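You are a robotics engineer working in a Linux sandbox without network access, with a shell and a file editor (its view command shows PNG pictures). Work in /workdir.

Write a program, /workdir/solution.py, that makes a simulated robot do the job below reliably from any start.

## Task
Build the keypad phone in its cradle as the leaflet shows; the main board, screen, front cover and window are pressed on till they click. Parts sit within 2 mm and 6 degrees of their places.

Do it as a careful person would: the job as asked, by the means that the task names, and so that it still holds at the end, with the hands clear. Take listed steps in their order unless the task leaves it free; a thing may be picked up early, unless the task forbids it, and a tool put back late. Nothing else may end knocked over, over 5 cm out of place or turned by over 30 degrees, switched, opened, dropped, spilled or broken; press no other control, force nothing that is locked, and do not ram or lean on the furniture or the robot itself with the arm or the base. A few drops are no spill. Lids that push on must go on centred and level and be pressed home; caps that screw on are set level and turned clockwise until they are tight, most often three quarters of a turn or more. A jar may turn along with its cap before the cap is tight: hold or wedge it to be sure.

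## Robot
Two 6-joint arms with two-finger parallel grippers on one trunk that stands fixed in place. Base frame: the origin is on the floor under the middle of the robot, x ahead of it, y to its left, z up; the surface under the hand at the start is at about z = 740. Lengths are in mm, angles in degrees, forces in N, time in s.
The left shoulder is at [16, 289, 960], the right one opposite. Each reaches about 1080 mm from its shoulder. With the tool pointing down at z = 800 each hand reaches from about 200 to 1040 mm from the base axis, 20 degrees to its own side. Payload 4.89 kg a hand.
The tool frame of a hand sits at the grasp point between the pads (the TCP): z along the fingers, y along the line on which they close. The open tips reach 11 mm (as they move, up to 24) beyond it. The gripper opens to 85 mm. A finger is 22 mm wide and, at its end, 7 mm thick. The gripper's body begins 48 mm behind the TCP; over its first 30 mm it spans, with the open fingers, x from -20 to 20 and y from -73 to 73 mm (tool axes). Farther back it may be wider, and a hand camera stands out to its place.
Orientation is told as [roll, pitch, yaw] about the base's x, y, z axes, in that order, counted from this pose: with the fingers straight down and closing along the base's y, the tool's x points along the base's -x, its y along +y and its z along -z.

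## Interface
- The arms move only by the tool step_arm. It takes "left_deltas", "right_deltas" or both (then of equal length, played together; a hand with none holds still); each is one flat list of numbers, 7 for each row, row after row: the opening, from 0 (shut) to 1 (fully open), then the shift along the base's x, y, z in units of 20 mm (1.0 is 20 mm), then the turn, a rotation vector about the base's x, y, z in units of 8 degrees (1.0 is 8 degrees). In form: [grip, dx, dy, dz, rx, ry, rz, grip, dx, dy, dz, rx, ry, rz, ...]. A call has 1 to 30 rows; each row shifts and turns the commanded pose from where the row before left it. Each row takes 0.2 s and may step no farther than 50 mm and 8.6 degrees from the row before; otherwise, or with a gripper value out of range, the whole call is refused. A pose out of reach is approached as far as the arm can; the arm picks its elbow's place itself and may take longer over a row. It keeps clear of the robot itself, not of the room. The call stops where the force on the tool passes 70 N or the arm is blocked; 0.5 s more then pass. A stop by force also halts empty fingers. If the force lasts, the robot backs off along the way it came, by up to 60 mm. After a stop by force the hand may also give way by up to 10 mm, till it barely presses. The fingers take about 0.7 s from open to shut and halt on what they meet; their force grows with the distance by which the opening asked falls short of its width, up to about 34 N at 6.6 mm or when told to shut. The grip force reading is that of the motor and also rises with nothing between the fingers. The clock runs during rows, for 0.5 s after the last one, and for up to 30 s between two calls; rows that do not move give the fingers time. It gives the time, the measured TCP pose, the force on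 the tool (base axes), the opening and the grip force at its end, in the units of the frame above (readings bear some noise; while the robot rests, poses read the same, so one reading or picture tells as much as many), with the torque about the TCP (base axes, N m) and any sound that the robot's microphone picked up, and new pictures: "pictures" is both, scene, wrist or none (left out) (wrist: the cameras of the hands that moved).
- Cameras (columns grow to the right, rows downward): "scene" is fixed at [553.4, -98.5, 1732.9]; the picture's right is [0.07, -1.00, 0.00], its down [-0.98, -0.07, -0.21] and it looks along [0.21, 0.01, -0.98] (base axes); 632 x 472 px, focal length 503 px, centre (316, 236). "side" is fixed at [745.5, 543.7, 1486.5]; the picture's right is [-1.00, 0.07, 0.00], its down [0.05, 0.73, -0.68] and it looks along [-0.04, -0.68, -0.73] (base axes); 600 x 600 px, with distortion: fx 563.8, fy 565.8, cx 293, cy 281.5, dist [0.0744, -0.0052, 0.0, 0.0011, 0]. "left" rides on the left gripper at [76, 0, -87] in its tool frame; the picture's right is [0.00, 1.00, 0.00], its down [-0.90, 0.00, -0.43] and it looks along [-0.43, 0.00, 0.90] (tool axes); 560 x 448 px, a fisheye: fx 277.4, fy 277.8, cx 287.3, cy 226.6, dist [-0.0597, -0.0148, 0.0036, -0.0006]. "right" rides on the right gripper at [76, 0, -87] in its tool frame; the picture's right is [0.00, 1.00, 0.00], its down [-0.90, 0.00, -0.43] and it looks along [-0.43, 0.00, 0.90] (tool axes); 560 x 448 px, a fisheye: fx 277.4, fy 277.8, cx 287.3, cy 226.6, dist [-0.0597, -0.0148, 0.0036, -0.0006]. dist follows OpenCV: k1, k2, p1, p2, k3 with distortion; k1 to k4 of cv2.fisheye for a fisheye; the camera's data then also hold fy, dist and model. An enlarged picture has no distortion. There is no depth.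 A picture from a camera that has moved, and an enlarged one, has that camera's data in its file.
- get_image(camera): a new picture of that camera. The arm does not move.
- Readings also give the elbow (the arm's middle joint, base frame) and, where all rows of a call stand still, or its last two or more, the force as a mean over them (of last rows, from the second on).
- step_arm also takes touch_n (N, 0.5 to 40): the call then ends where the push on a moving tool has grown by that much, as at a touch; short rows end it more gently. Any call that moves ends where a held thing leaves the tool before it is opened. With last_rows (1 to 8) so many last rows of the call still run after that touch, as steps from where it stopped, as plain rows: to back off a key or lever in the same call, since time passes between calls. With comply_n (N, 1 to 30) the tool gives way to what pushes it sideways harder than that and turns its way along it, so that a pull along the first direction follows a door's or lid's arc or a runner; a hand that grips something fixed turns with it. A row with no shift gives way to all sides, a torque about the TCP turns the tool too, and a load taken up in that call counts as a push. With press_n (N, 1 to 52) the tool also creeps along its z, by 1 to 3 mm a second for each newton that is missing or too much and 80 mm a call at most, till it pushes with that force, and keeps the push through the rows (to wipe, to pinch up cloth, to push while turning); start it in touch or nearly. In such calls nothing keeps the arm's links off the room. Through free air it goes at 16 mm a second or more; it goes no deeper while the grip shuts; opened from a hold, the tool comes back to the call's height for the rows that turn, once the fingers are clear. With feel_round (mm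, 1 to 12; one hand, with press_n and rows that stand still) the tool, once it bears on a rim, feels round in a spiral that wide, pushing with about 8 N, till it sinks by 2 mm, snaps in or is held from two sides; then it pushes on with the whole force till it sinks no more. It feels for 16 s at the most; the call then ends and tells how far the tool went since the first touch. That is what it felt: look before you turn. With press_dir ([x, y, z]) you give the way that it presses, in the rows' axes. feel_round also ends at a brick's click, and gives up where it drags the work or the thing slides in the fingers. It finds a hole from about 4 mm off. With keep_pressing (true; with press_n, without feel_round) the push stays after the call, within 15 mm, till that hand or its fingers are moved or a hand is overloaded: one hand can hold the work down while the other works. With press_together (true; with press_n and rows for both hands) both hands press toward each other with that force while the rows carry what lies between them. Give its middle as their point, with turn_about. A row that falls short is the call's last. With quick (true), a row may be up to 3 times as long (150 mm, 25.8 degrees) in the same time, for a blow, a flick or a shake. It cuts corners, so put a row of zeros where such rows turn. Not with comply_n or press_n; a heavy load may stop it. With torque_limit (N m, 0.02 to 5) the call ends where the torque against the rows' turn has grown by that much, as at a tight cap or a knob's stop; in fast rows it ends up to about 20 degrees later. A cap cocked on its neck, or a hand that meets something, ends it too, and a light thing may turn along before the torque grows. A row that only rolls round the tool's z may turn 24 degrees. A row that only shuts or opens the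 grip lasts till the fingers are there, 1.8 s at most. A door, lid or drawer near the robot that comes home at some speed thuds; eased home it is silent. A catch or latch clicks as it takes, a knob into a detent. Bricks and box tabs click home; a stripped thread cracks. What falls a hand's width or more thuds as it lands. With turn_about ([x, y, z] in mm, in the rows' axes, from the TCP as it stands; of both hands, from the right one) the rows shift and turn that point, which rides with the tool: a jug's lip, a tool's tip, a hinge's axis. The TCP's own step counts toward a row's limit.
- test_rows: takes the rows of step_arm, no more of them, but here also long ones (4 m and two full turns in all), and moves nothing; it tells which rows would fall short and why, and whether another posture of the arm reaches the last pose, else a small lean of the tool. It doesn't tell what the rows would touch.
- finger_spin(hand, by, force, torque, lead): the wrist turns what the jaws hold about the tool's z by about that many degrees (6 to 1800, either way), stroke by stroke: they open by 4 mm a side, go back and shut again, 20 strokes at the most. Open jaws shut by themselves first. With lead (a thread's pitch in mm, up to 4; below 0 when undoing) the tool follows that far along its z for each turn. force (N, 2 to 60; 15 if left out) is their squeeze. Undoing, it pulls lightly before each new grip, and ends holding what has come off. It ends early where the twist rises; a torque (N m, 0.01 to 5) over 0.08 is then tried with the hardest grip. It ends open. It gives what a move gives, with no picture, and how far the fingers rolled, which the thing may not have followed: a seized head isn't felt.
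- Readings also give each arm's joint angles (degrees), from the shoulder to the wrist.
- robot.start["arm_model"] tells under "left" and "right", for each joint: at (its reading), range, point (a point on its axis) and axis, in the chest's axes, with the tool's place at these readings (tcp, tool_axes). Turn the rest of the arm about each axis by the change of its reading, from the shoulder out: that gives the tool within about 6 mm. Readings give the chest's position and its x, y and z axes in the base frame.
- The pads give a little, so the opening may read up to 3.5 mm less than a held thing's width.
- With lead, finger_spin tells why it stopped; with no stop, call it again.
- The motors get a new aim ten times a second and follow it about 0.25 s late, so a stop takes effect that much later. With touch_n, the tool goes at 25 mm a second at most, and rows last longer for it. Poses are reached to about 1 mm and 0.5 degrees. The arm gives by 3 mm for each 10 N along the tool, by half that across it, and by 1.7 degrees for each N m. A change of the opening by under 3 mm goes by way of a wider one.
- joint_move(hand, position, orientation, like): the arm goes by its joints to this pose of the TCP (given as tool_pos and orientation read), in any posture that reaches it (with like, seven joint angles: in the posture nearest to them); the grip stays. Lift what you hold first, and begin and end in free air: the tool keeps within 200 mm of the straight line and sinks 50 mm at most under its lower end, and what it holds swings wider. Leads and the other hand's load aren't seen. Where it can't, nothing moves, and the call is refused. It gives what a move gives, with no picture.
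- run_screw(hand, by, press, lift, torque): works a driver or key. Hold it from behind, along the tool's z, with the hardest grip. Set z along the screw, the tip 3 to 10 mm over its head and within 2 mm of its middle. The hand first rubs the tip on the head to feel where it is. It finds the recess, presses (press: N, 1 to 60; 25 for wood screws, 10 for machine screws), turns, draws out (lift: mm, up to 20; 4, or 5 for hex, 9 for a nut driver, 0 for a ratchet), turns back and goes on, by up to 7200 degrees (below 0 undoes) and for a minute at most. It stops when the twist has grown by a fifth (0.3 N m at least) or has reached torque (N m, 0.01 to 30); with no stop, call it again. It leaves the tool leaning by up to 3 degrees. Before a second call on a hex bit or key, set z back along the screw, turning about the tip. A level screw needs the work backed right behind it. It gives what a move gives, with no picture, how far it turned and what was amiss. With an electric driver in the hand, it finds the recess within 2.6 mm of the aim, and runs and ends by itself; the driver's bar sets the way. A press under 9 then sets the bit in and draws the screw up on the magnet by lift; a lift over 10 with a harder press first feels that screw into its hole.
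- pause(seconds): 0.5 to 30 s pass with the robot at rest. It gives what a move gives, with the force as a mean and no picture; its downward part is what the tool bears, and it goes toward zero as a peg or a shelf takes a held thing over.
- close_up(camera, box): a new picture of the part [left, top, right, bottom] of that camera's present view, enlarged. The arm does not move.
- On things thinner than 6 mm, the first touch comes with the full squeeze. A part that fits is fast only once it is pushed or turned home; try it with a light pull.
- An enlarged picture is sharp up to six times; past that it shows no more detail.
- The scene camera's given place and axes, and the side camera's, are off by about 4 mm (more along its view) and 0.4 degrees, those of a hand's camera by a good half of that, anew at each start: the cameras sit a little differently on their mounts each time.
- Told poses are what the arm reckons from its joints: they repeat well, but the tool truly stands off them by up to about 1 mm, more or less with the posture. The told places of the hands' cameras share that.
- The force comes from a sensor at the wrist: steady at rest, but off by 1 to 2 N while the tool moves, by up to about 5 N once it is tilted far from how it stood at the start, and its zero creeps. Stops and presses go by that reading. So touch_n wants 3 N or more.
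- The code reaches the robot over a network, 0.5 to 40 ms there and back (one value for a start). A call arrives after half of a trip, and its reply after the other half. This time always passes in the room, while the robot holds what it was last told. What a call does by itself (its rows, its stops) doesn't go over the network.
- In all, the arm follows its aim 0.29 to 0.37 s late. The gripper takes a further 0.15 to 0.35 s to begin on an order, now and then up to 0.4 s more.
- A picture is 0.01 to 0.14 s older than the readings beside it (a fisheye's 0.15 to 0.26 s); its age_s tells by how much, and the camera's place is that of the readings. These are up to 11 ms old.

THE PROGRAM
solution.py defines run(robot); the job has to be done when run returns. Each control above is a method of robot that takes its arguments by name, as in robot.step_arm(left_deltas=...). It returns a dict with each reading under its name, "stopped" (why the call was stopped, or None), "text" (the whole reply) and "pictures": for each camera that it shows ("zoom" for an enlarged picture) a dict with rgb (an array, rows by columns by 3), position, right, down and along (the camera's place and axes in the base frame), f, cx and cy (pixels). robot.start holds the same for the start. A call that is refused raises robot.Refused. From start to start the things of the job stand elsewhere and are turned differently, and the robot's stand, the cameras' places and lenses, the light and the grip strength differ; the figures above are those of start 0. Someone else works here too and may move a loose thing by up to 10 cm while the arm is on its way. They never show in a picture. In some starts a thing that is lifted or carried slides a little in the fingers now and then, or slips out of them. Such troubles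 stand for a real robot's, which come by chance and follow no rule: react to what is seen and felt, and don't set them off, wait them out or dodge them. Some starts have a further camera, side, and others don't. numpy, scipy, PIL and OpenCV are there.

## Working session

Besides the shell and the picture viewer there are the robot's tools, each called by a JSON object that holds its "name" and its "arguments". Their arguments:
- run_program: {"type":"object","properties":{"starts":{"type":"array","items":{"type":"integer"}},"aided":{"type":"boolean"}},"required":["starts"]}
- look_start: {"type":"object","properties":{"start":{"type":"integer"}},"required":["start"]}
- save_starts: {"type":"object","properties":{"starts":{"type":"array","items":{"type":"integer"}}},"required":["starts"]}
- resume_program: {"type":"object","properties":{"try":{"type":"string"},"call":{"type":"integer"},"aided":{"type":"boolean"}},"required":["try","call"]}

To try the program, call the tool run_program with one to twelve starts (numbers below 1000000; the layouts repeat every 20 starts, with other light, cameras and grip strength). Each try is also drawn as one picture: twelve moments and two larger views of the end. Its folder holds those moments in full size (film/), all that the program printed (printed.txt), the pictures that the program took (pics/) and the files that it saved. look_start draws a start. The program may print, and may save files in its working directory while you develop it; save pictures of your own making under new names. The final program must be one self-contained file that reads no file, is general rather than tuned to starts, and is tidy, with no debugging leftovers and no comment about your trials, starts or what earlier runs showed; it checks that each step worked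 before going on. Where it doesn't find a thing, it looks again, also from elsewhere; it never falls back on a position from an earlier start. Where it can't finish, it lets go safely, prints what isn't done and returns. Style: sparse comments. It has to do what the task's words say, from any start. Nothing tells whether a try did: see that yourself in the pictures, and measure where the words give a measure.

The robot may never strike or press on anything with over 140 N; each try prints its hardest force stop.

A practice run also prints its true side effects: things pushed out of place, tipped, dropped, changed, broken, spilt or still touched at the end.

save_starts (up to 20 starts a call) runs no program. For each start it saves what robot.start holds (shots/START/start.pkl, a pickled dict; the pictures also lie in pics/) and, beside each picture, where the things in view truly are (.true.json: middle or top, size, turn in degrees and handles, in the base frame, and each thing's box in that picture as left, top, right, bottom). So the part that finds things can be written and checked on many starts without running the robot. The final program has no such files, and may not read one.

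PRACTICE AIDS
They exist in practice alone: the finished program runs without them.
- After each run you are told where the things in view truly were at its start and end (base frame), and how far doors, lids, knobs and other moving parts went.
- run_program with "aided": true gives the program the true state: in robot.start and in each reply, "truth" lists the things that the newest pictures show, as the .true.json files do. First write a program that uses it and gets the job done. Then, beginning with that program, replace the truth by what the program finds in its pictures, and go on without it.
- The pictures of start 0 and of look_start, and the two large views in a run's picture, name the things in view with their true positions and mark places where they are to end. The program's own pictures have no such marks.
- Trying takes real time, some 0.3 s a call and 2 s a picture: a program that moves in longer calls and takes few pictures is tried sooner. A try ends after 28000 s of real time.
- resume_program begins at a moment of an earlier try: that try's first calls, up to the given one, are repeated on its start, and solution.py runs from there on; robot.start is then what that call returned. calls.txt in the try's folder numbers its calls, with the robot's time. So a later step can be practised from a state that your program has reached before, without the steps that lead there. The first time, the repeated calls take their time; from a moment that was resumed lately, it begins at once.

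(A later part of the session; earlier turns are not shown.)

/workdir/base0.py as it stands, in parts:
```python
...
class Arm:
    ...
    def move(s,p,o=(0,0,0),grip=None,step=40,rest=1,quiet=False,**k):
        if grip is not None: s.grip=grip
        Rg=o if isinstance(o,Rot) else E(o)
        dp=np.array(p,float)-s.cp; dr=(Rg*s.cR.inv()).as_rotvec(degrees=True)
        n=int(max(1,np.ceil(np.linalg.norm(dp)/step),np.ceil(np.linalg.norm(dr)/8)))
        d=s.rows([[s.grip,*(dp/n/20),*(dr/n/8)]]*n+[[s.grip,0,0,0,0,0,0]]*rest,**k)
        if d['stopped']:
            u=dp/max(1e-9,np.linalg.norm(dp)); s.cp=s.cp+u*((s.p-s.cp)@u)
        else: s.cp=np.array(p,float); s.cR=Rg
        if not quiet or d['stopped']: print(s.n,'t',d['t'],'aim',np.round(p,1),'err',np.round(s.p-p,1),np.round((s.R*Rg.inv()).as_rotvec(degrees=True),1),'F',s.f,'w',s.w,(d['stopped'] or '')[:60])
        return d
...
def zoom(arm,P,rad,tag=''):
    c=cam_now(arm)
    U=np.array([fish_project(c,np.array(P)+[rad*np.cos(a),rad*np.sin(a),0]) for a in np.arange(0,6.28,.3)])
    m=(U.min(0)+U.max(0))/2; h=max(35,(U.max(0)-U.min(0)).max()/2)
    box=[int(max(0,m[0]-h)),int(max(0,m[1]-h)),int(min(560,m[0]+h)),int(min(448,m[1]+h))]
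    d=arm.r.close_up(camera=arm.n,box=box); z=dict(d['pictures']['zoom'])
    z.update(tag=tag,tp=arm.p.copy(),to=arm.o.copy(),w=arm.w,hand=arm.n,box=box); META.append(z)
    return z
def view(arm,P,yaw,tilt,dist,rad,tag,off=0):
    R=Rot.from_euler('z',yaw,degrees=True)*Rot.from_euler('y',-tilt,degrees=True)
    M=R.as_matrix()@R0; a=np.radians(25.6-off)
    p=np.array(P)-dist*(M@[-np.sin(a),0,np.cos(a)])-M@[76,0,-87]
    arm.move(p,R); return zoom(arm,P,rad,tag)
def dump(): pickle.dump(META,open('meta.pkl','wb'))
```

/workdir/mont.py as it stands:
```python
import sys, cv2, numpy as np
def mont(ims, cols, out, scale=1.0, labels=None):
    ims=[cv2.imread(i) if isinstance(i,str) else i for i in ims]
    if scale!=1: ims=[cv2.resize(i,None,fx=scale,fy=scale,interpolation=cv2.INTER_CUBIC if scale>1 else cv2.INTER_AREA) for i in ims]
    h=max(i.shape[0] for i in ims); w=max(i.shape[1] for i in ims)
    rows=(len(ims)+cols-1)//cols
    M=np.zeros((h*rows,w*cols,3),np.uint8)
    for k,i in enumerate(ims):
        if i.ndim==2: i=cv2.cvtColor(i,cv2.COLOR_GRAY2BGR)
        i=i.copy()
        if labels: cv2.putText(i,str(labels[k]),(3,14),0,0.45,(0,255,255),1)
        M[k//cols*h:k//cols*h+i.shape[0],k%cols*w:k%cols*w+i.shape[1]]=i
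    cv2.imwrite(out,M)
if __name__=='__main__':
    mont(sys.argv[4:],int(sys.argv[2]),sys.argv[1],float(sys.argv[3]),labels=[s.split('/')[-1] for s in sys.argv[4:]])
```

```bash
cd /workdir; cat > dev.py <<'EOF'
import json, glob, numpy as np, pickle, cv2
from mont import mont
def truth(i):
    T={}
    for f in glob.glob(f'/workdir/shots/{i}/pics/*.true.json'):
        for t in json.load(open(f))['things']: T[t['name']]=t
    return T
def start(i): return pickle.load(open(f'/workdir/shots/{i}/start.pkl','rb'))
def proj(c,P):
    v=(np.asarray(P,float)-c['position'])@np.array([c['right'],c['down'],c['along']]).T
    x,y,z=v[...,0],v[...,1],v[...,2]; m=c.get('model'); fy=c.get('fy',c['f'])
    if m=='fisheye':
        r=np.hypot(x,y)+1e-9; th=np.arctan2(r,z); k=c['dist']; td=th*(1+k[0]*th**2+k[1]*th**4+k[2]*th**6+k[3]*th**8); a,b=td*x/r,td*y/r
    else:
        a,b=x/z,y/z
        if m:
            k=c['dist']; r2=a*a+b*b; s=1+k[0]*r2+k[1]*r2*r2+k[4]*r2**3
            a,b=a*s+2*k[2]*a*b+k[3]*(r2+2*a*a),b*s+k[2]*(r2+2*b*b)+2*k[3]*a*b
    return np.stack([c['cx']+c['f']*a,c['cy']+fy*b],-1)
def ortho(c,x0,x1,y0,y1,z,res):
    X,Y=np.meshgrid(np.arange(x1,x0,-res),np.arange(y1,y0,-res),indexing='ij')
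    U=proj(c,np.stack([X,Y,np.full_like(X,z,dtype=float)],-1)).astype(np.float32)
    return cv2.remap(c['rgb'],U[...,0],U[...,1],cv2.INTER_LINEAR)
EOF
python3 - <<'EOF'
from dev import *
ims=[]
for i in range(20):
    d=start(i); im=ortho(d['pictures']['scene'],400.,1100.,-500.,500.,748.,2.0)
    h=cv2.cvtColor(im,cv2.COLOR_RGB2HSV)
    m=((h[...,0]>15)&(h[...,0]<32)&(h[...,1]>50)&(h[...,2]>70)).astype(np.uint8)
    m=cv2.morphologyEx(m,cv2.MORPH_CLOSE,np.ones((3,3)));m=cv2.morphologyEx(m,cv2.MORPH_OPEN,np.ones((21,21)))
    cs,_=cv2.findContours(m,0,1); best=min(cs,key=lambda c:abs(cv2.contourArea(c)-3200)); (u,v),(a,b),an=cv2.minAreaRect(best)
    x,y=1100-2*v,500-2*u; T=truth(i)
    DL=lambda p:np.hypot(p[0]-60,p[1]-420); DR=lambda p:np.hypot(p[0]-60,p[1]+420)
    print(i,'cradle %.0f %.0f'%(x,y),round(a*2),round(b*2),round(an),'L: ctr %.0f top %.0f | R: ctr %.0f bot %.0f'%(DL((x,y)),DL((x,y-54)),DR((x,y)),DR((x,y+54))), '| shell L %.0f R %.0f'%(DL(T['back shell']['centre']),DR(T['back shell']['centre'])),'| R->',[int(DR(T[n]['centre'])) for n in ['slim battery','round loudspeaker','vibration motor','square camera','torch lamp','earpiece','main board','small screen']],'L->',[int(DL(T[n]['centre'])) for n in ['number keypad','call keypad','small screen','screen window','front cover']])
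    ims.append(im[:,:,::-1])
mont(ims,4,'v/a.png',labels=range(20))
EOF
```

```text
0 cradle 788 -98 76 136 90 L: ctr 893 top 926 | R: ctr 796 bot 819 | shell L 777 R 718 | R-> [915, 920, 886, 851, 898, 865, 840, 806] L-> [961, 1065, 1030, 997, 890]
1 cradle 738 -90 72 132 90 L: ctr 848 top 882 | R: ctr 754 bot 779 | shell L 745 R 680 | R-> [891, 874, 847, 820, 840, 811, 770, 866] L-> [1059, 1165, 1124, 1100, 994]
2 cradle 636 -31 76 154 90 L: ctr 732 top 766 | R: ctr 695 bot 727 | shell L 673 R 608 | R-> [848, 858, 823, 786, 840, 804, 784, 665] L-> [837, 945, 893, 889, 812]
3 cradle 692 11 76 154 90 L: ctr 753 top 783 | R: ctr 765 bot 797 | shell L 646 R 699 | R-> [939, 935, 903, 870, 908, 875, 844, 710] L-> [852, 956, 922, 886, 800]
4 cradle 687 15 90 154 90 L: ctr 746 top 777 | R: ctr 763 bot 795 | shell L 617 R 677 | R-> [950, 917, 898, 879, 874, 854, 800, 701] L-> [873, 968, 948, 894, 807]
5 cradle 679 -38 78 156 90 L: ctr 770 top 803 | R: ctr 727 bot 757 | shell L 712 R 558 | R-> [923, 898, 875, 852, 860, 836, 788, 714] L-> [913, 1021, 973, 963, 886]
6 cradle 634 6 72 132 90 L: ctr 708 top 741 | R: ctr 715 bot 748 | shell L 615 R 600 | R-> [857, 847, 817, 787, 816, 786, 749, 684] L-> [777, 886, 832, 831, 762]
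7 cradle 735 -84 70 128 90 L: ctr 842 top 876 | R: ctr 754 bot 780 | shell L 765 R 642 | R-> [866, 836, 815, 794, 796, 774, 722, 758] L-> [988, 1091, 1059, 1022, 935]
8 cradle 745 -40 78 136 90 L: ctr 825 top 856 | R: ctr 783 bot 811 | shell L 676 R 678 | R-> [909, 890, 864, 837, 855, 828, 785, 716] L-> [849, 958, 907, 901, 838]
9 cradle 742 11 76 134 90 L: ctr 795 top 824 | R: ctr 807 bot 837 | shell L 722 R 726 | R-> [972, 939, 920, 900, 898, 877, 824, 783] L-> [891, 999, 955, 936, 855]
10 cradle 699 109 70 130 90 L: ctr 711 top 736 | R: ctr 830 bot 865 | shell L 586 R 734 | R-> [1043, 1024, 998, 971, 989, 962, 919, 796] L-> [773, 879, 842, 811, 704]
11 cradle 677 64 86 148 90 L: ctr 712 top 741 | R: ctr 784 bot 819 | shell L 778 R 897 | R-> [984, 956, 934, 912, 916, 894, 844, 739] L-> [816, 923, 883, 858, 761]
12 cradle 789 65 134 74 0 L: ctr 811 top 836 | R: ctr 876 bot 907 | shell L 903 R 951 | R-> [985, 966, 940, 913, 931, 904, 861, 910] L-> [939, 1047, 1002, 985, 904]
13 cradle 748 57 76 134 90 L: ctr 778 top 805 | R: ctr 837 bot 869 | shell L 690 R 702 | R-> [1023, 1002, 977, 951, 965, 939, 894, 749] L-> [822, 928, 869, 881, 828]
14 cradle 745 65 74 134 90 L: ctr 772 top 798 | R: ctr 839 bot 872 | shell L 678 R 723 | R-> [1056, 1012, 1000, 988, 966, 953, 893, 813] L-> [880, 986, 949, 919, 844]
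15 cradle 695 62 78 156 90 L: ctr 729 top 757 | R: ctr 797 bot 831 | shell L 625 R 702 | R-> [967, 971, 936, 902, 949, 915, 890, 730] L-> [780, 887, 843, 824, 743]
16 cradle 740 55 72 134 90 L: ctr 772 top 799 | R: ctr 829 bot 862 | shell L 690 R 694 | R-> [1070, 1048, 1023, 997, 1011, 986, 939, 776] L-> [841, 949, 898, 893, 808]
17 cradle 746 115 72 134 90 L: ctr 751 top 774 | R: ctr 870 bot 904 | shell L 906 R 1011 | R-> [1032, 1007, 984, 961, 968, 944, 896, 795] L-> [843, 939, 916, 865, 762]
18 cradle 788 5 76 134 90 L: ctr 838 top 866 | R: ctr 843 bot 871 | shell L 687 R 787 | R-> [1046, 1021, 997, 973, 981, 957, 909, 805] L-> [935, 1038, 1004, 969, 853]
19 cradle 853 115 78 146 90 L: ctr 850 top 870 | R: ctr 957 bot 988 | shell L 715 R 880 | R-> [1078, 1069, 1040, 1008, 1040, 1009, 973, 871] L-> [876, 960, 951, 884, 798]
```

View /workdir/v/a.png

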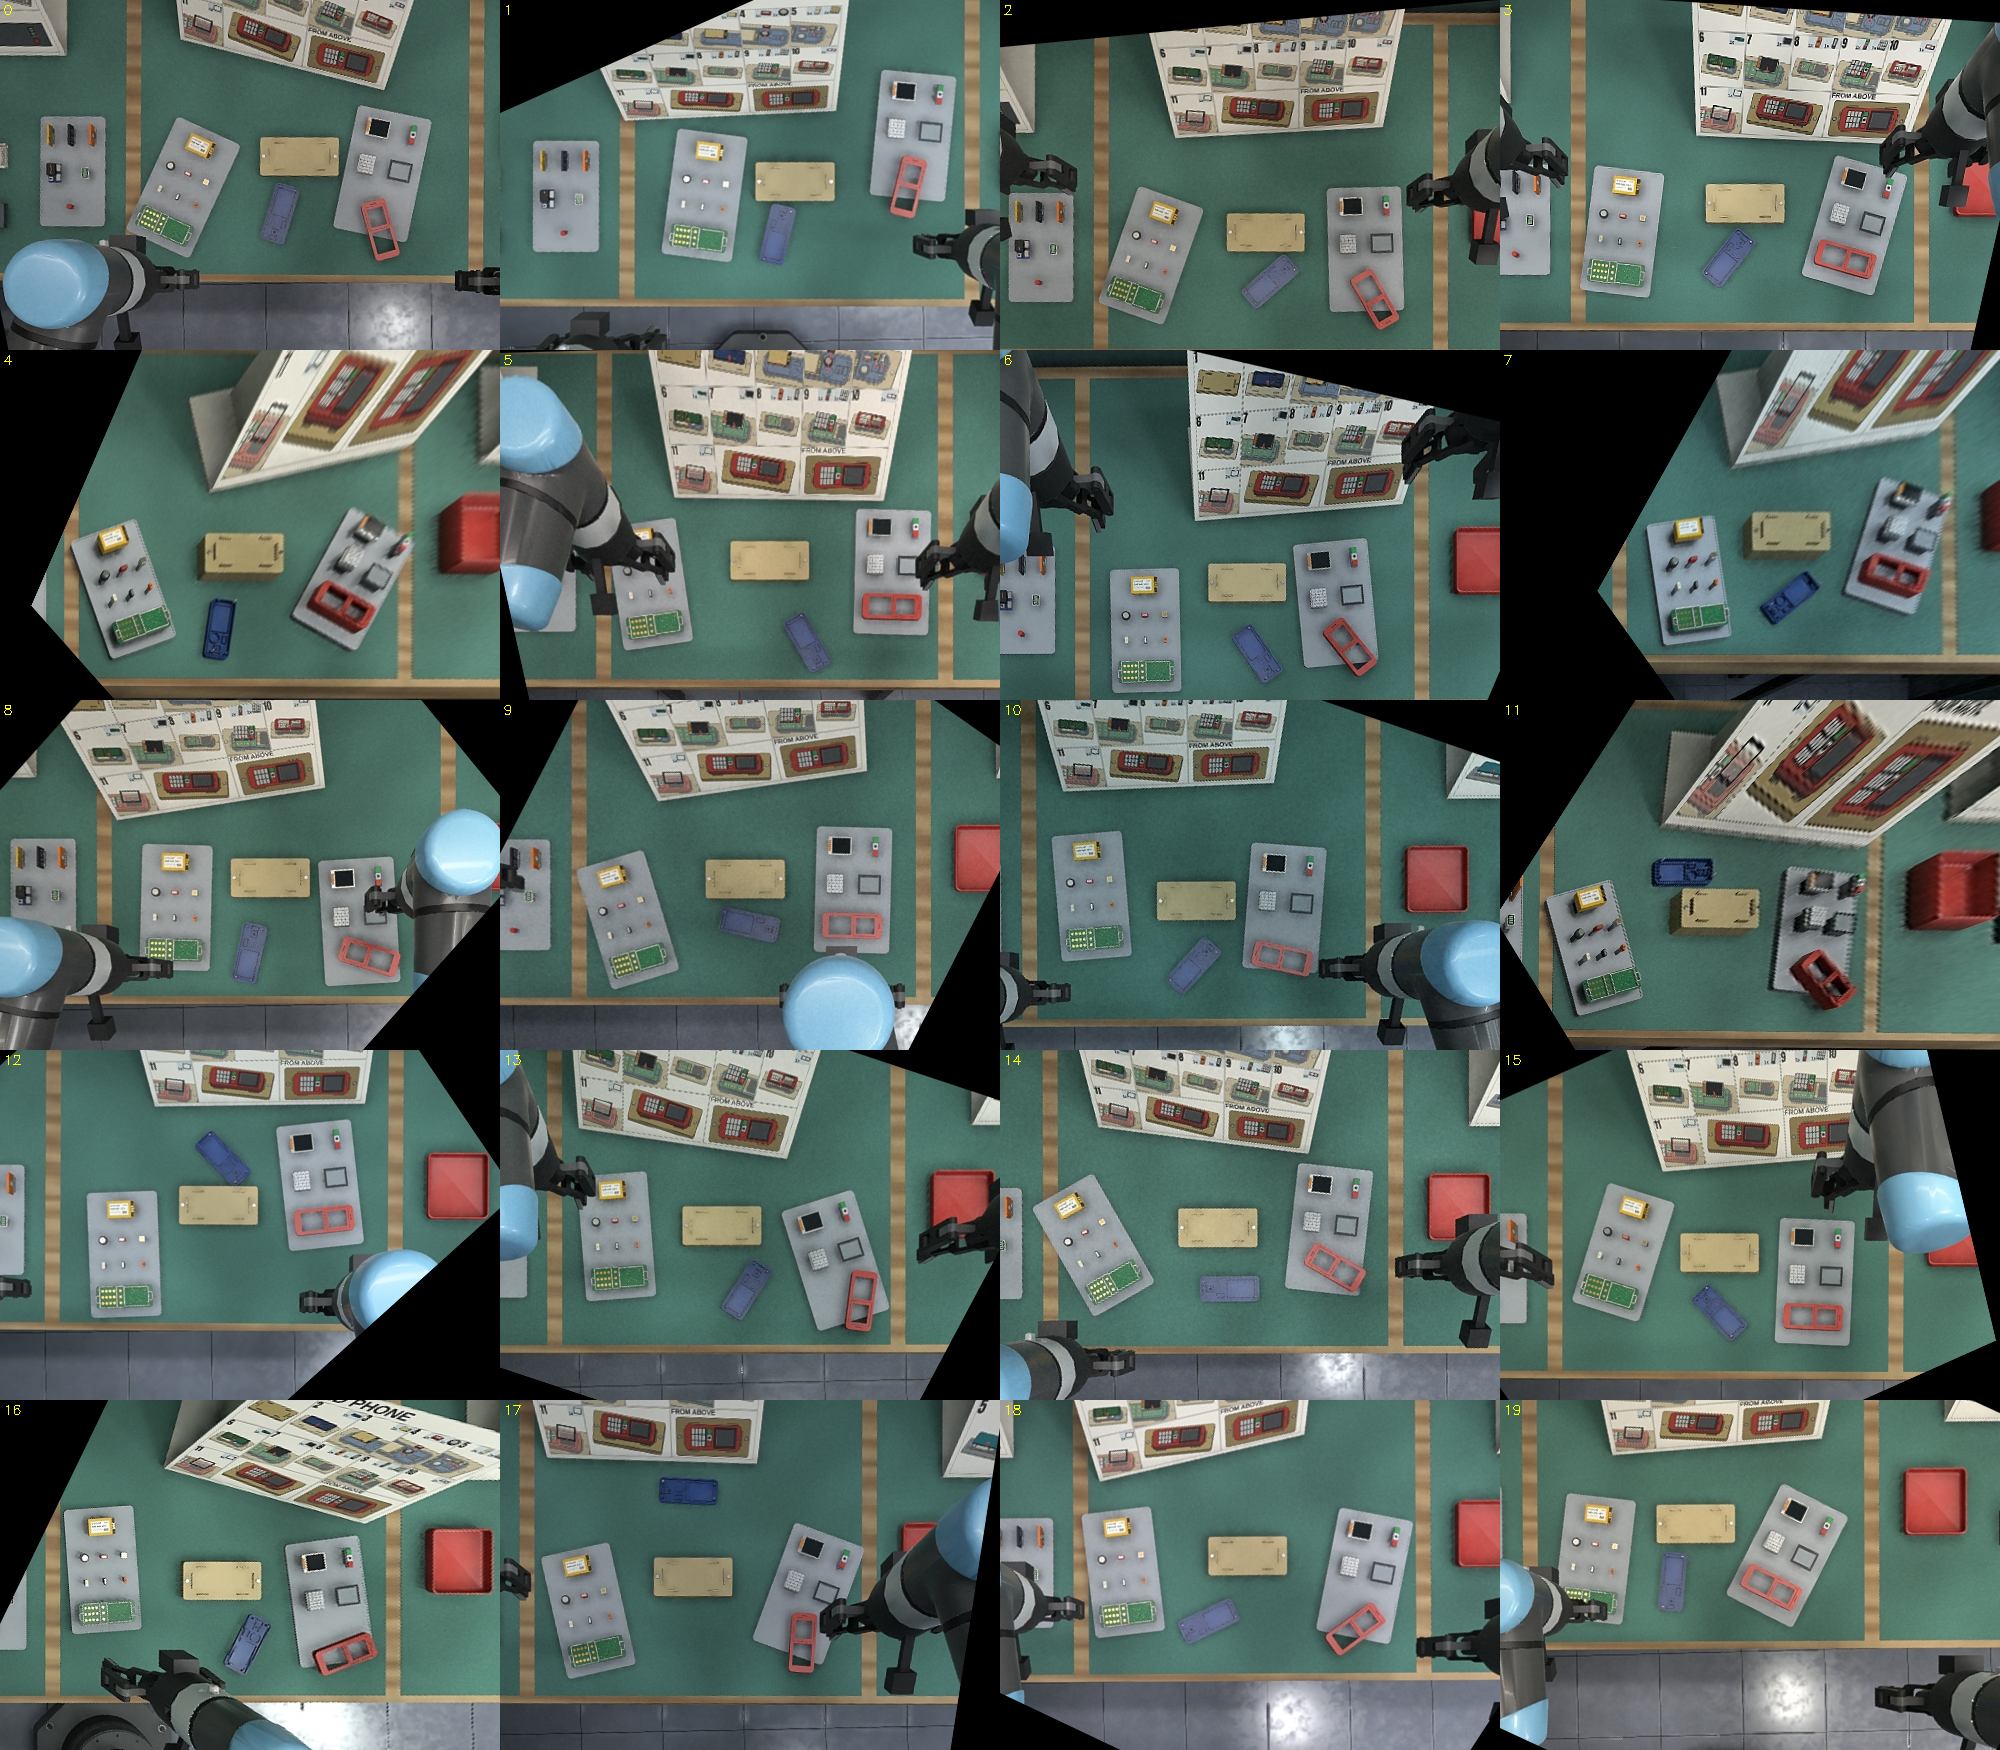

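```bash
cd /workdir; python3 - <<'EOF'
from dev import *
M=pickle.load(open('runs/005_start0/meta.pkl','rb'))
print([(i,m['tag']) for i,m in enumerate(M) if i==0 or M[i-1]['tag']!=m['tag']])
sel=[i for i,m in enumerate(M) if m['tag'] in('numpad','callpad','screen','window')]
sel=sorted(sel,key=lambda i:M[i]['tag'])
mont([M[i]['rgb'][:,:,::-1] for i in sel],4,'v/a.png',0.85,labels=sel)
EOF
```

```text
[(0, 'cradle'), (14, 'shell'), (38, 'board'), (54, 'battery'), (55, 'speaker'), (56, 'motor'), (57, 'camera'), (58, 'torch'), (59, 'earpiece'), (60, 'mic'), (61, 'battery'), (62, 'speaker'), (63, 'motor'), (64, 'camera'), (65, 'torch'), (66, 'earpiece'), (67, 'mic'), (68, 'battery'), (69, 'speaker'), (70, 'motor'), (71, 'camera'), (72, 'torch'), (73, 'earpiece'), (74, 'mic'), (75, 'battery'), (76, 'speaker'), (77, 'motor'), (78, 'camera'), (79, 'torch'), (80, 'earpiece'), (81, 'mic'), (82, 'cradle'), (93, 'numpad'), (94, 'callpad'), (95, 'screen'), (96, 'window'), (97, 'cover'), (100, 'numpad'), (101, 'callpad'), (102, 'screen'), (103, 'window'), (104, 'cover'), (107, 'numpad'), (108, 'callpad'), (109, 'screen'), (110, 'window'), (111, 'cover'), (114, 'numpad'), (115, 'callpad'), (116, 'screen'), (117, 'window'), (118, 'cover')]
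```

View /workdir/v/a.png

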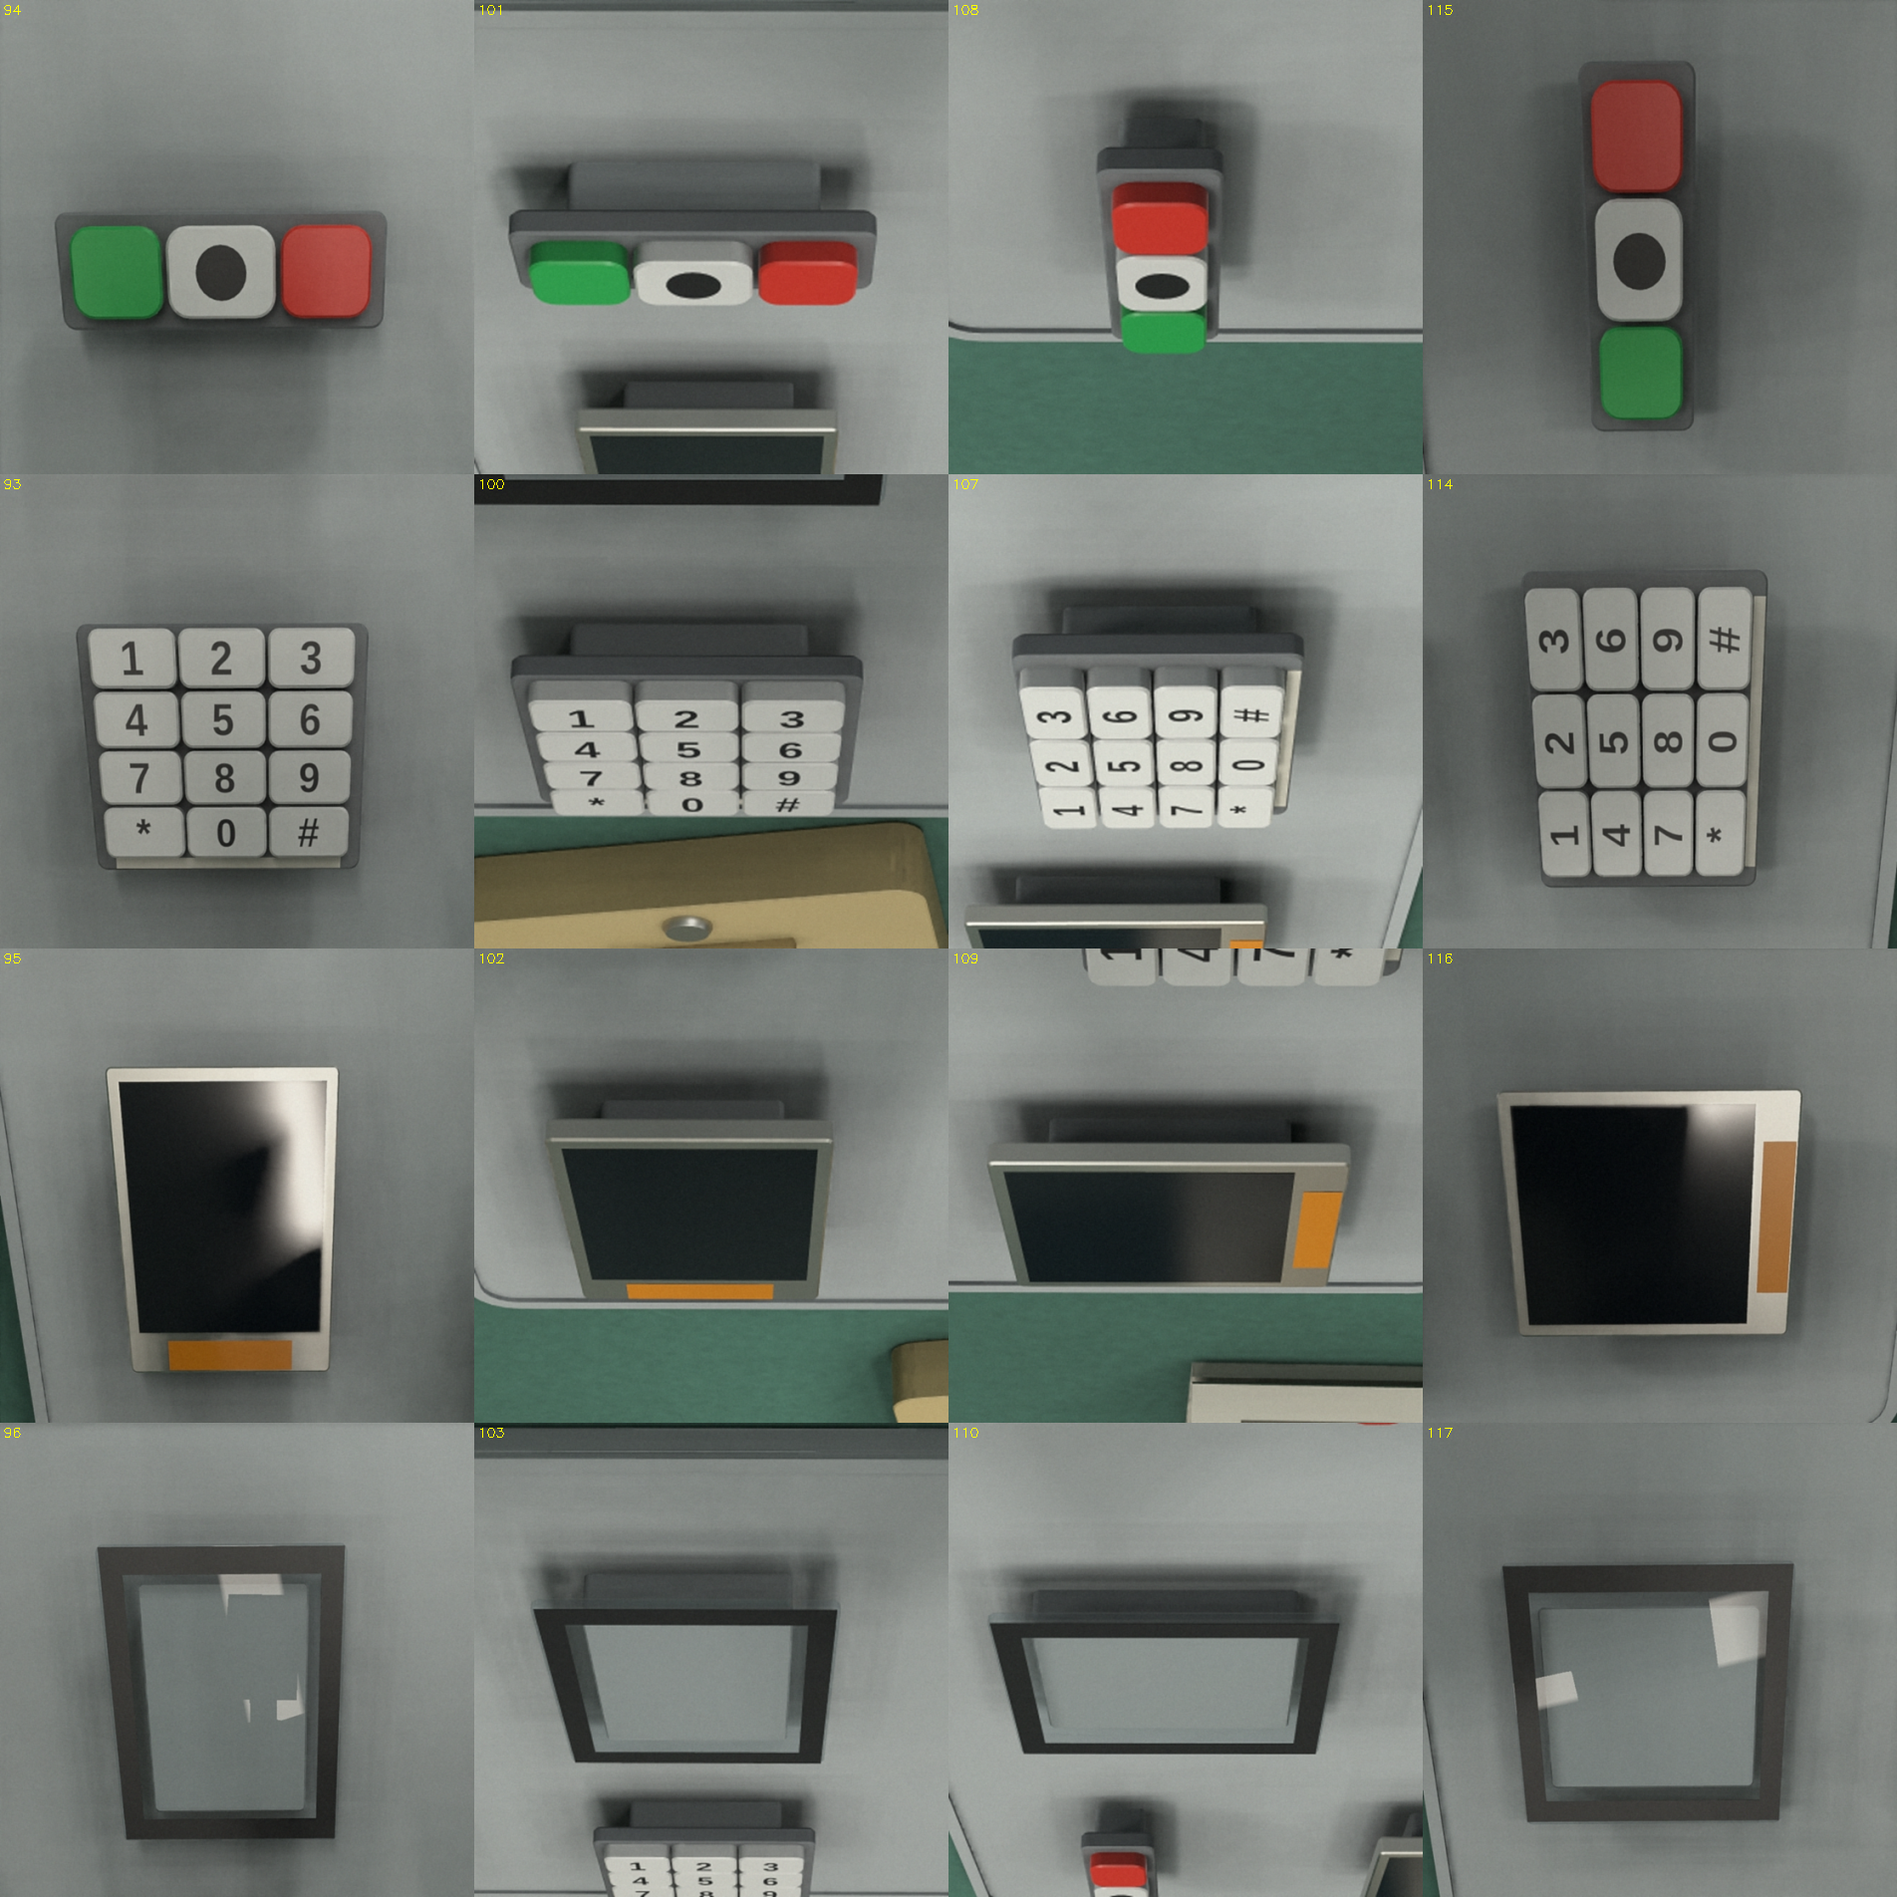

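```bash
cd /workdir; python3 - <<'EOF'
import re
s=open('base0.py').read()
s=s.replace("        else: s.cp=np.array(p,float); s.cR=Rg\n","        elif np.linalg.norm(s.p-p)>2.5: s.cp=s.p.copy(); s.cR=s.R; print('SHORT',d['text'][-400:])\n        else: s.cp=np.array(p,float); s.cR=Rg\n")
open('base0.py','w').write(s)
EOF
cat base0.py > solution.py; cat >> solution.py <<'EOF'
def run(robot):
    L=Arm(robot,'left'); R=Arm(robot,'right')
    C=[692,11,752]
    L.move([650,11,880])
    for yaw,tilt,dist,off in [(0,0,170,15),(0,0,260,15),(-60,0,170,15),(-90,0,170,20),(-90,0,260,15),(0,0,170,25),(60,0,170,15),(90,0,170,20),(90,0,260,15),(0,0,200,0),(0,20,220,10),(0,-15,190,10),(45,20,220,10),(-45,20,220,10)]:
        view(L,C,yaw,tilt,dist,85,'cradle',off)
    for yaw,tilt in ((0,0),(0,40),(-70,40)):
        view(L,[692,11+45,752],yaw,tilt,190 if tilt else 150,40,'cradle2',5)
    S=np.array([584,42,745.]); u=np.array([np.cos(np.radians(-39)),np.sin(np.radians(-39)),0])
    for yaw,tilt,dist,off in [(-39,0,150,25),(-39,35,220,5),(51,0,150,25),(51,35,220,5),(-129+0,0,150,20),(-129,35,220,5)]:
        L.move(L.cp+[0,0,40],L.cR,quiet=True)
        if yaw==-129 and tilt==0: L.move(L.cp,(0,0,0),quiet=True)
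        view(L,S,yaw,tilt,dist,65,'shell',off)
        for k in (-38,0,38): zoom(L,S+k*u,30,'shell')
    L.move([600,200,880])
    B=np.array([552,266,752.]); u=np.array([np.cos(np.radians(-97)),np.sin(np.radians(-97)),0])
    for yaw,tilt,dist,off in [(-7,0,150,25),(-7,35,220,5),(83,0,150,25),(83,35,220,5)]:
        L.move(L.cp+[0,0,40],L.cR,quiet=True)
        view(L,B,yaw,tilt,dist,62,'board',off)
        for k in (-38,0,38): zoom(L,B+k*u,28,'board')
    parts={'battery':([723,245,754],35),'speaker':([669,290,754],14),'motor':([664,252,754],12),'camera':([659,212,754],12),'torch':([619,296,754],12),'earpiece':([614,258,753],12),'mic':([609,218,753],12)}
    for yaw,tilt,dist,off in [(83,0,140,25),(83,40,200,5),(-7,40,200,5),(-7,0,140,25)]:
        L.move(L.cp+[0,0,40],L.cR,quiet=True)
        for n,(P,r) in parts.items(): view(L,P,yaw,tilt,dist,r,n,off)
    L.move([600,300,950])
    R.move([600,-250,880])
    for yaw,tilt,dist,off in [(0,0,170,15),(0,0,260,15),(-90,0,170,20),(-90,0,260,15),(0,0,170,25),(90,0,170,20),(90,0,260,15),(0,20,220,10),(0,-15,190,10),(45,20,220,10),(-45,20,220,10)]:
        view(R,C,yaw,tilt,dist,85,'cradle',off)
    P=np.array([579,-189,749.]);u=np.array([np.cos(np.radians(-106)),np.sin(np.radians(-106)),0])
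    for yaw,tilt,dist,off in [(-16,0,150,25),(-16,40,200,5),(74,40,220,5),(74,0,150,25)]:
        R.move(R.cp+[0,0,40],R.cR,quiet=True)
        view(R,P,yaw,tilt,dist,66,'cover',off)
        for k in (-35,35): zoom(R,np.array(P)+k*u,32,'cover')
    dump()
    print(robot.test_rows(right_deltas=[1,20,0,0,0,0,0]))
EOF
```

```text
(no output)
```

{"name": "run_program", "arguments": {"starts": [3]}}

```text
start 3: the program ran to its end; ended at 165 s after 202 calls; force stops 0; side effects: none; picture: runs/006_start3/film.png
truly, at the start (base frame, mm): back shell middle [584.0, 42.0, 745.0], turned -39.0 degrees; slim battery middle [723.0, 245.0, 754.0], turned -97.0 degrees; round loudspeaker middle [669.0, 290.0, 754.0], turned -97.0 degrees; vibration motor middle [664.0, 252.0, 754.0], turned -97.0 degrees; square camera middle [659.0, 212.0, 754.0], turned -97.0 degrees; torch lamp middle [619.0, 296.0, 754.0], turned -97.0 degrees; earpiece middle [614.0, 258.0, 753.0], turned -97.0 degrees; microphone middle [609.0, 218.0, 753.0], turned -97.0 degrees; number keypad middle [668.0, -177.0, 754.0], turned -106.0 degrees; call keypad middle [719.0, -273.0, 754.0], turned -106.0 degrees; main board middle [552.0, 266.0, 752.0], turned -97.0 degrees; small screen middle [738.0, -206.0, 753.0], turned -106.0 degrees; front cover middle [579.0, -189.0, 749.0], turned -106.0 degrees; screen window middle [649.0, -243.0, 752.0], turned -106.0 degrees; fascia parts board middle [649.0, -209.0, 745.0], turned -106.0 degrees; charge display middle [655.0, 435.0, 754.0], turned -90.0 degrees
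truly, at the end (base frame, mm): back shell middle [584.0, 42.0, 745.0], turned -39.0 degrees; slim battery middle [723.0, 245.0, 754.0], turned -97.0 degrees; round loudspeaker middle [669.0, 290.0, 754.0], turned -97.0 degrees; vibration motor middle [664.0, 252.0, 754.0], turned -97.0 degrees; square camera middle [659.0, 212.0, 754.0], turned -97.0 degrees; torch lamp middle [619.0, 296.0, 754.0], turned -97.0 degrees; earpiece middle [614.0, 258.0, 753.0], turned -97.0 degrees; number keypad middle [668.0, -177.0, 754.0], turned -106.0 degrees; call keypad middle [719.0, -273.0, 754.0], turned -106.0 degrees; main board middle [552.0, 266.0, 752.0], turned -97.0 degrees; small screen middle [738.0, -206.0, 753.0], turned -106.0 degrees; front cover middle [579.0, -189.0, 749.0], turned -106.0 degrees; screen window middle [649.0, -243.0, 752.0], turned -106.0 degrees; fascia parts board middle [649.0, -209.0, 745.0], turned -106.0 degrees; small parts board middle [636.0, 255.0, 745.0], turned -97.0 degrees; charge display middle [655.0, 435.0, 754.0], turned -90.0 degrees
left t 118.0 aim [733.  202.9 807. ] err [ 1.4  0.7 -1.7] [-0.2 -0.1 -0. ] F [0.3 0.7 0. ] w 85.3 
left t 119.4 aim [693.  286.9 807. ] err [ 1.5  0.7 -1.6] [-0.3 -0.1 -0. ] F [ 0.3 -0.1 -0.6] w 85.3 
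left t 120.4 aim [688.  248.9 806. ] err [ 1.   0.7 -1.6] [-0.2 -0.1 -0. ] F [-0.1  0.9 -0.7] w 85.3 
left t 121.6 aim [683.  208.9 806. ] err [ 1.3  0.5 -1.4] [-0.2 -0.1 -0. ] F [0.1 0.5 0. ] w 85.3 
left t 123.4 aim [600 300 950] err [ 1.4  0.3 -1.1] [-0.1 -0.1 -0.3] F [ 0.5 -0.1 -0.3] w 85.3 
right t 125.0 aim [ 600 -250  880] err [-0.3  0.4  0.1] [-0.1 -0.   0.1] F [0.4 0.  0.4] w 85.3 
right t 127.4 aim [736.7  11.  832.1] err [ 0.2  0.6 -0.5] [-0.2 -0.   0.1] F [ 0.6 -0.1  0.6] w 85.3 
right t 128.8 aim [720.2  11.  920.6] err [-0.2 -0.4  0.2] [-0.1 -0.   0.1] F [0.6 0.2 0.3] w 85.3 
right t 132.0 aim [692.  -48.4 834.2] err [ 0.9 -0.5 -0.3] [0.2 0.1 0. ] F [ 0.3 -0.1  0.3] w 85.3 
right t 133.4 aim [692.  -17.2 920.6] err [ 0.7 -0.7  0.1] [0.1 0.1 0.1] F [ 0.1 -0.3  0.1] w 85.3 
right t 136.6 aim [766.2  11.  835. ] err [ 0.9 -1.2  0.1] [-0.1  0.2  0.1] F [0.5 0.2 0.3] w 85.3 
right t 139.8 aim [692.   70.4 834.2] err [ 0.8 -0.3 -0.2] [-0.2 -0.1  0. ] F [0.7 0.1 0.2] w 85.3 
right t 141.2 aim [692.   39.2 920.6] err [ 0.6 -0.6 -0.3] [-0.2 -0.2  0. ] F [ 0.4  0.  -0.1] w 85.3 
right t 144.4 aim [665.1  11.  875.1] err [ 0.8  0.  -0. ] [0.1 0.  0.2] F [1.2 1.5 0.7] w 85.3 
right t 146.2 aim [740.9  11.  838.3] err [ 1.5 -0.1 -0.6] [ 0.1  0.1 -0.1] F [-0.3 -0.8  0. ] w 85.3 
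right t 148.6 aim [673.   -8.  875.1] err [ 1.  -0.5  0.2] [-0.2 -0.2 -0.2] F [0.8 1.8 1. ] w 85.3 
right t 151.8 aim [673.   30.  875.1] err [ 1.5 -0.  -0.6] [ 0. -0.  0.] F [ 0.4 -0.1 -0.5] w 85.3 
right t 155.0 aim [ 650.5 -209.5  812. ] err [ 1.4  0.3 -0.1] [ 0.1 -0.1 -0.1] F [0.3 0.3 0.3] w 85.3 
right t 158.1 aim [ 521.2 -172.4  829.4] err [0.9 0.5 0. ] [ 0.1 -0.2  0.1] F [1.3 1.8 0. ] w 85.3 
right t 162.3 aim [ 557.6 -263.5  839.2] err [ 0.5  0.4 -0.1] [ 0.3 -0.1 -0.1] F [1.2 2.4 1.7] w 85.3 
right t 165.1 aim [ 599.5 -117.5  812. ] err [0.2 0.5 0. ] [ 0.2 -0.1  0.2] F [ 0.1 -0.5  0.4] w 85.3 
{'stopped': None, 'text': 'right hand would fall short: row 1 (row 1: joint 3 at its end (1 is at the shoulder); short by 70.0 mm and 0.0 degrees; no clear posture reaches the last pose from here)', 'right hand would fall short': 'row 1 (row 1: joint 3 at its end (1 is at the shoulder); short by 70.0 mm and 0.0 degrees; no clear posture reaches the last pose from here)', 'pictures': {}}
```

```bash
cd /workdir; grep -c SHORT runs/006_start3/printed.txt; head -22 runs/006_start3/printed.txt | cut -c1-120; python3 - <<'EOF'
from dev import *
M=pickle.load(open('runs/006_start3/meta.pkl','rb'))
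print([(i,m['tag']) for i,m in enumerate(M) if i==0 or M[i-1]['tag']!=m['tag']])
sel=[0,14,15,16,17,18,19,20,21,22,23,24,29,30,31,32]
mont([M[i]['rgb'][:,:,::-1] for i in sel],4,'v/a.png',0.85,labels=sel)
EOF
```

```text
0
left t 3.5 aim [650  11 880] err [ 0.1  0.8 -0.4] [0.  0.  0.1] F [-0.1 -0.1  0.1] w 85.3 
left t 5.0 aim [736.7  11.  832.1] err [0.3 1.  0. ] [0.  0.  0.1] F [0.1 0.4 0.4] w 85.3 
left t 7.2 aim [720.2  11.  920.6] err [ 1.   0.1 -0.1] [0.  0.  0.1] F [-0.1  0.3  0.2] w 85.3 
left t 9.6 aim [714.4 -27.7 832.1] err [ 0.4  0.5 -0.4] [ 0.2  0.1 -0.1] F [-0.5 -0.1  0.4] w 85.3 
left t 11.2 aim [692.  -48.4 834.2] err [ 0.6  0.4 -0.6] [0.2 0.  0.2] F [0.6 0.1 0. ] w 85.3 
left t 12.6 aim [692.  -17.2 920.6] err [ 0.5 -0.  -0.4] [0.1 0.  0.3] F [-0.2  0.2 -0.2] w 85.3 
left t 15.8 aim [766.2  11.  835. ] err [ 0.8 -0.1 -0.4] [-0.   0.3  0.1] F [-0.5  0.1  0.5] w 85.3 
left t 18.2 aim [714.4  49.7 832.1] err [ 0.8 -0.5 -0.3] [-0.1 -0.2  0. ] F [0.7 0.  0. ] w 85.3 
left t 19.8 aim [692.   70.4 834.2] err [ 0.5 -0.6  0. ] [-0.2 -0.2 -0.2] F [0.4 0.1 0. ] w 85.3 
left t 21.2 aim [692.   39.2 920.6] err [ 0.6 -0.4 -0.4] [-0.1 -0.1 -0.2] F [-0.1  0.2  0. ] w 85.3 
left t 24.4 aim [681.6  11.  845.4] err [ 0.   0.1 -1. ] [ 0.1 -0.1  0. ] F [-0.3 -0.2  0.1] w 85.3 
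left t 25.8 aim [665.1  11.  875.1] err [ 0.3  0.2 -0.8] [-0.  -0.1 -0.1] F [0.  0.  0.2] w 85.3 
left t 27.6 aim [740.9  11.  838.3] err [-0.3  0.6 -1.6] [ 0.2 -0.2 -0.1] F [-0.6  0.   0. ] w 85.3 
left t 30.0 aim [673.   -8.  875.1] err [ 0.1 -0.2 -0.8] [-0.1 -0.1 -0.1] F [0.7 0.1 0.4] w 85.3 
left t 33.2 aim [673.   30.  875.1] err [ 0.   0.1 -1.2] [ 0. -0.  0.] F [-0.4  0.  -0.2] w 85.3 
left t 35.4 aim [715.2  56.  805.4] err [ 0.2  0.5 -1.5] [0.2 0.  0.3] F [0.  0.  0.3] w 85.3 
left t 37.2 aim [640.6  56.  827.5] err [-0.2  0.7 -1.4] [ 0.  -0.1  0.1] F [1.4 0.1 0.6] w 85.3 
left t 39.8 aim [674.4 104.3 827.5] err [ 0.7  1.  -1.3] [-0.1 -0.   0.2] F [-0.7  0.8  0.1] w 85.3 
left t 43.0 aim [641.8  -4.8 808. ] err [-0.2  0.6 -1.5] [ 0.1 -0.1  0.2] F [0.2 0.2 0.3] w 85.3 
left t 45.8 aim [530.1  85.7 841.6] err [-0.5 -0.2 -2.1] [-0.   0.1  0.2] F [0.4 0.8 0.7] w 85.3 
left t 50.1 aim [630.8  99.8 808. ] err [ 0.2  0.9 -1.5] [ 0.2 -0.3 -0. ] F [-0.2 -0.1  0.2] w 85.3 
left t 52.9 aim [540.3 -11.9 841.6] err [ 0.2  0.5 -1. ] [-0.2 -0.2  0.1] F [1.5 0.  0.8] w 85.3 
[(0, 'cradle'), (14, 'cradle2'), (17, 'shell'), (41, 'board'), (57, 'battery'), (58, 'speaker'), (59, 'motor'), (60, 'camera'), (61, 'torch'), (62, 'earpiece'), (63, 'mic'), (64, 'battery'), (65, 'speaker'), (66, 'motor'), (67, 'camera'), (68, 'torch'), (69, 'earpiece'), (70, 'mic'), (71, 'battery'), (72, 'speaker'), (73, 'motor'), (74, 'camera'), (75, 'torch'), (76, 'earpiece'), (77, 'mic'), (78, 'battery'), (79, 'speaker'), (80, 'motor'), (81, 'camera'), (82, 'torch'), (83, 'earpiece'), (84, 'mic'), (85, 'cradle'), (96, 'cover')]
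```

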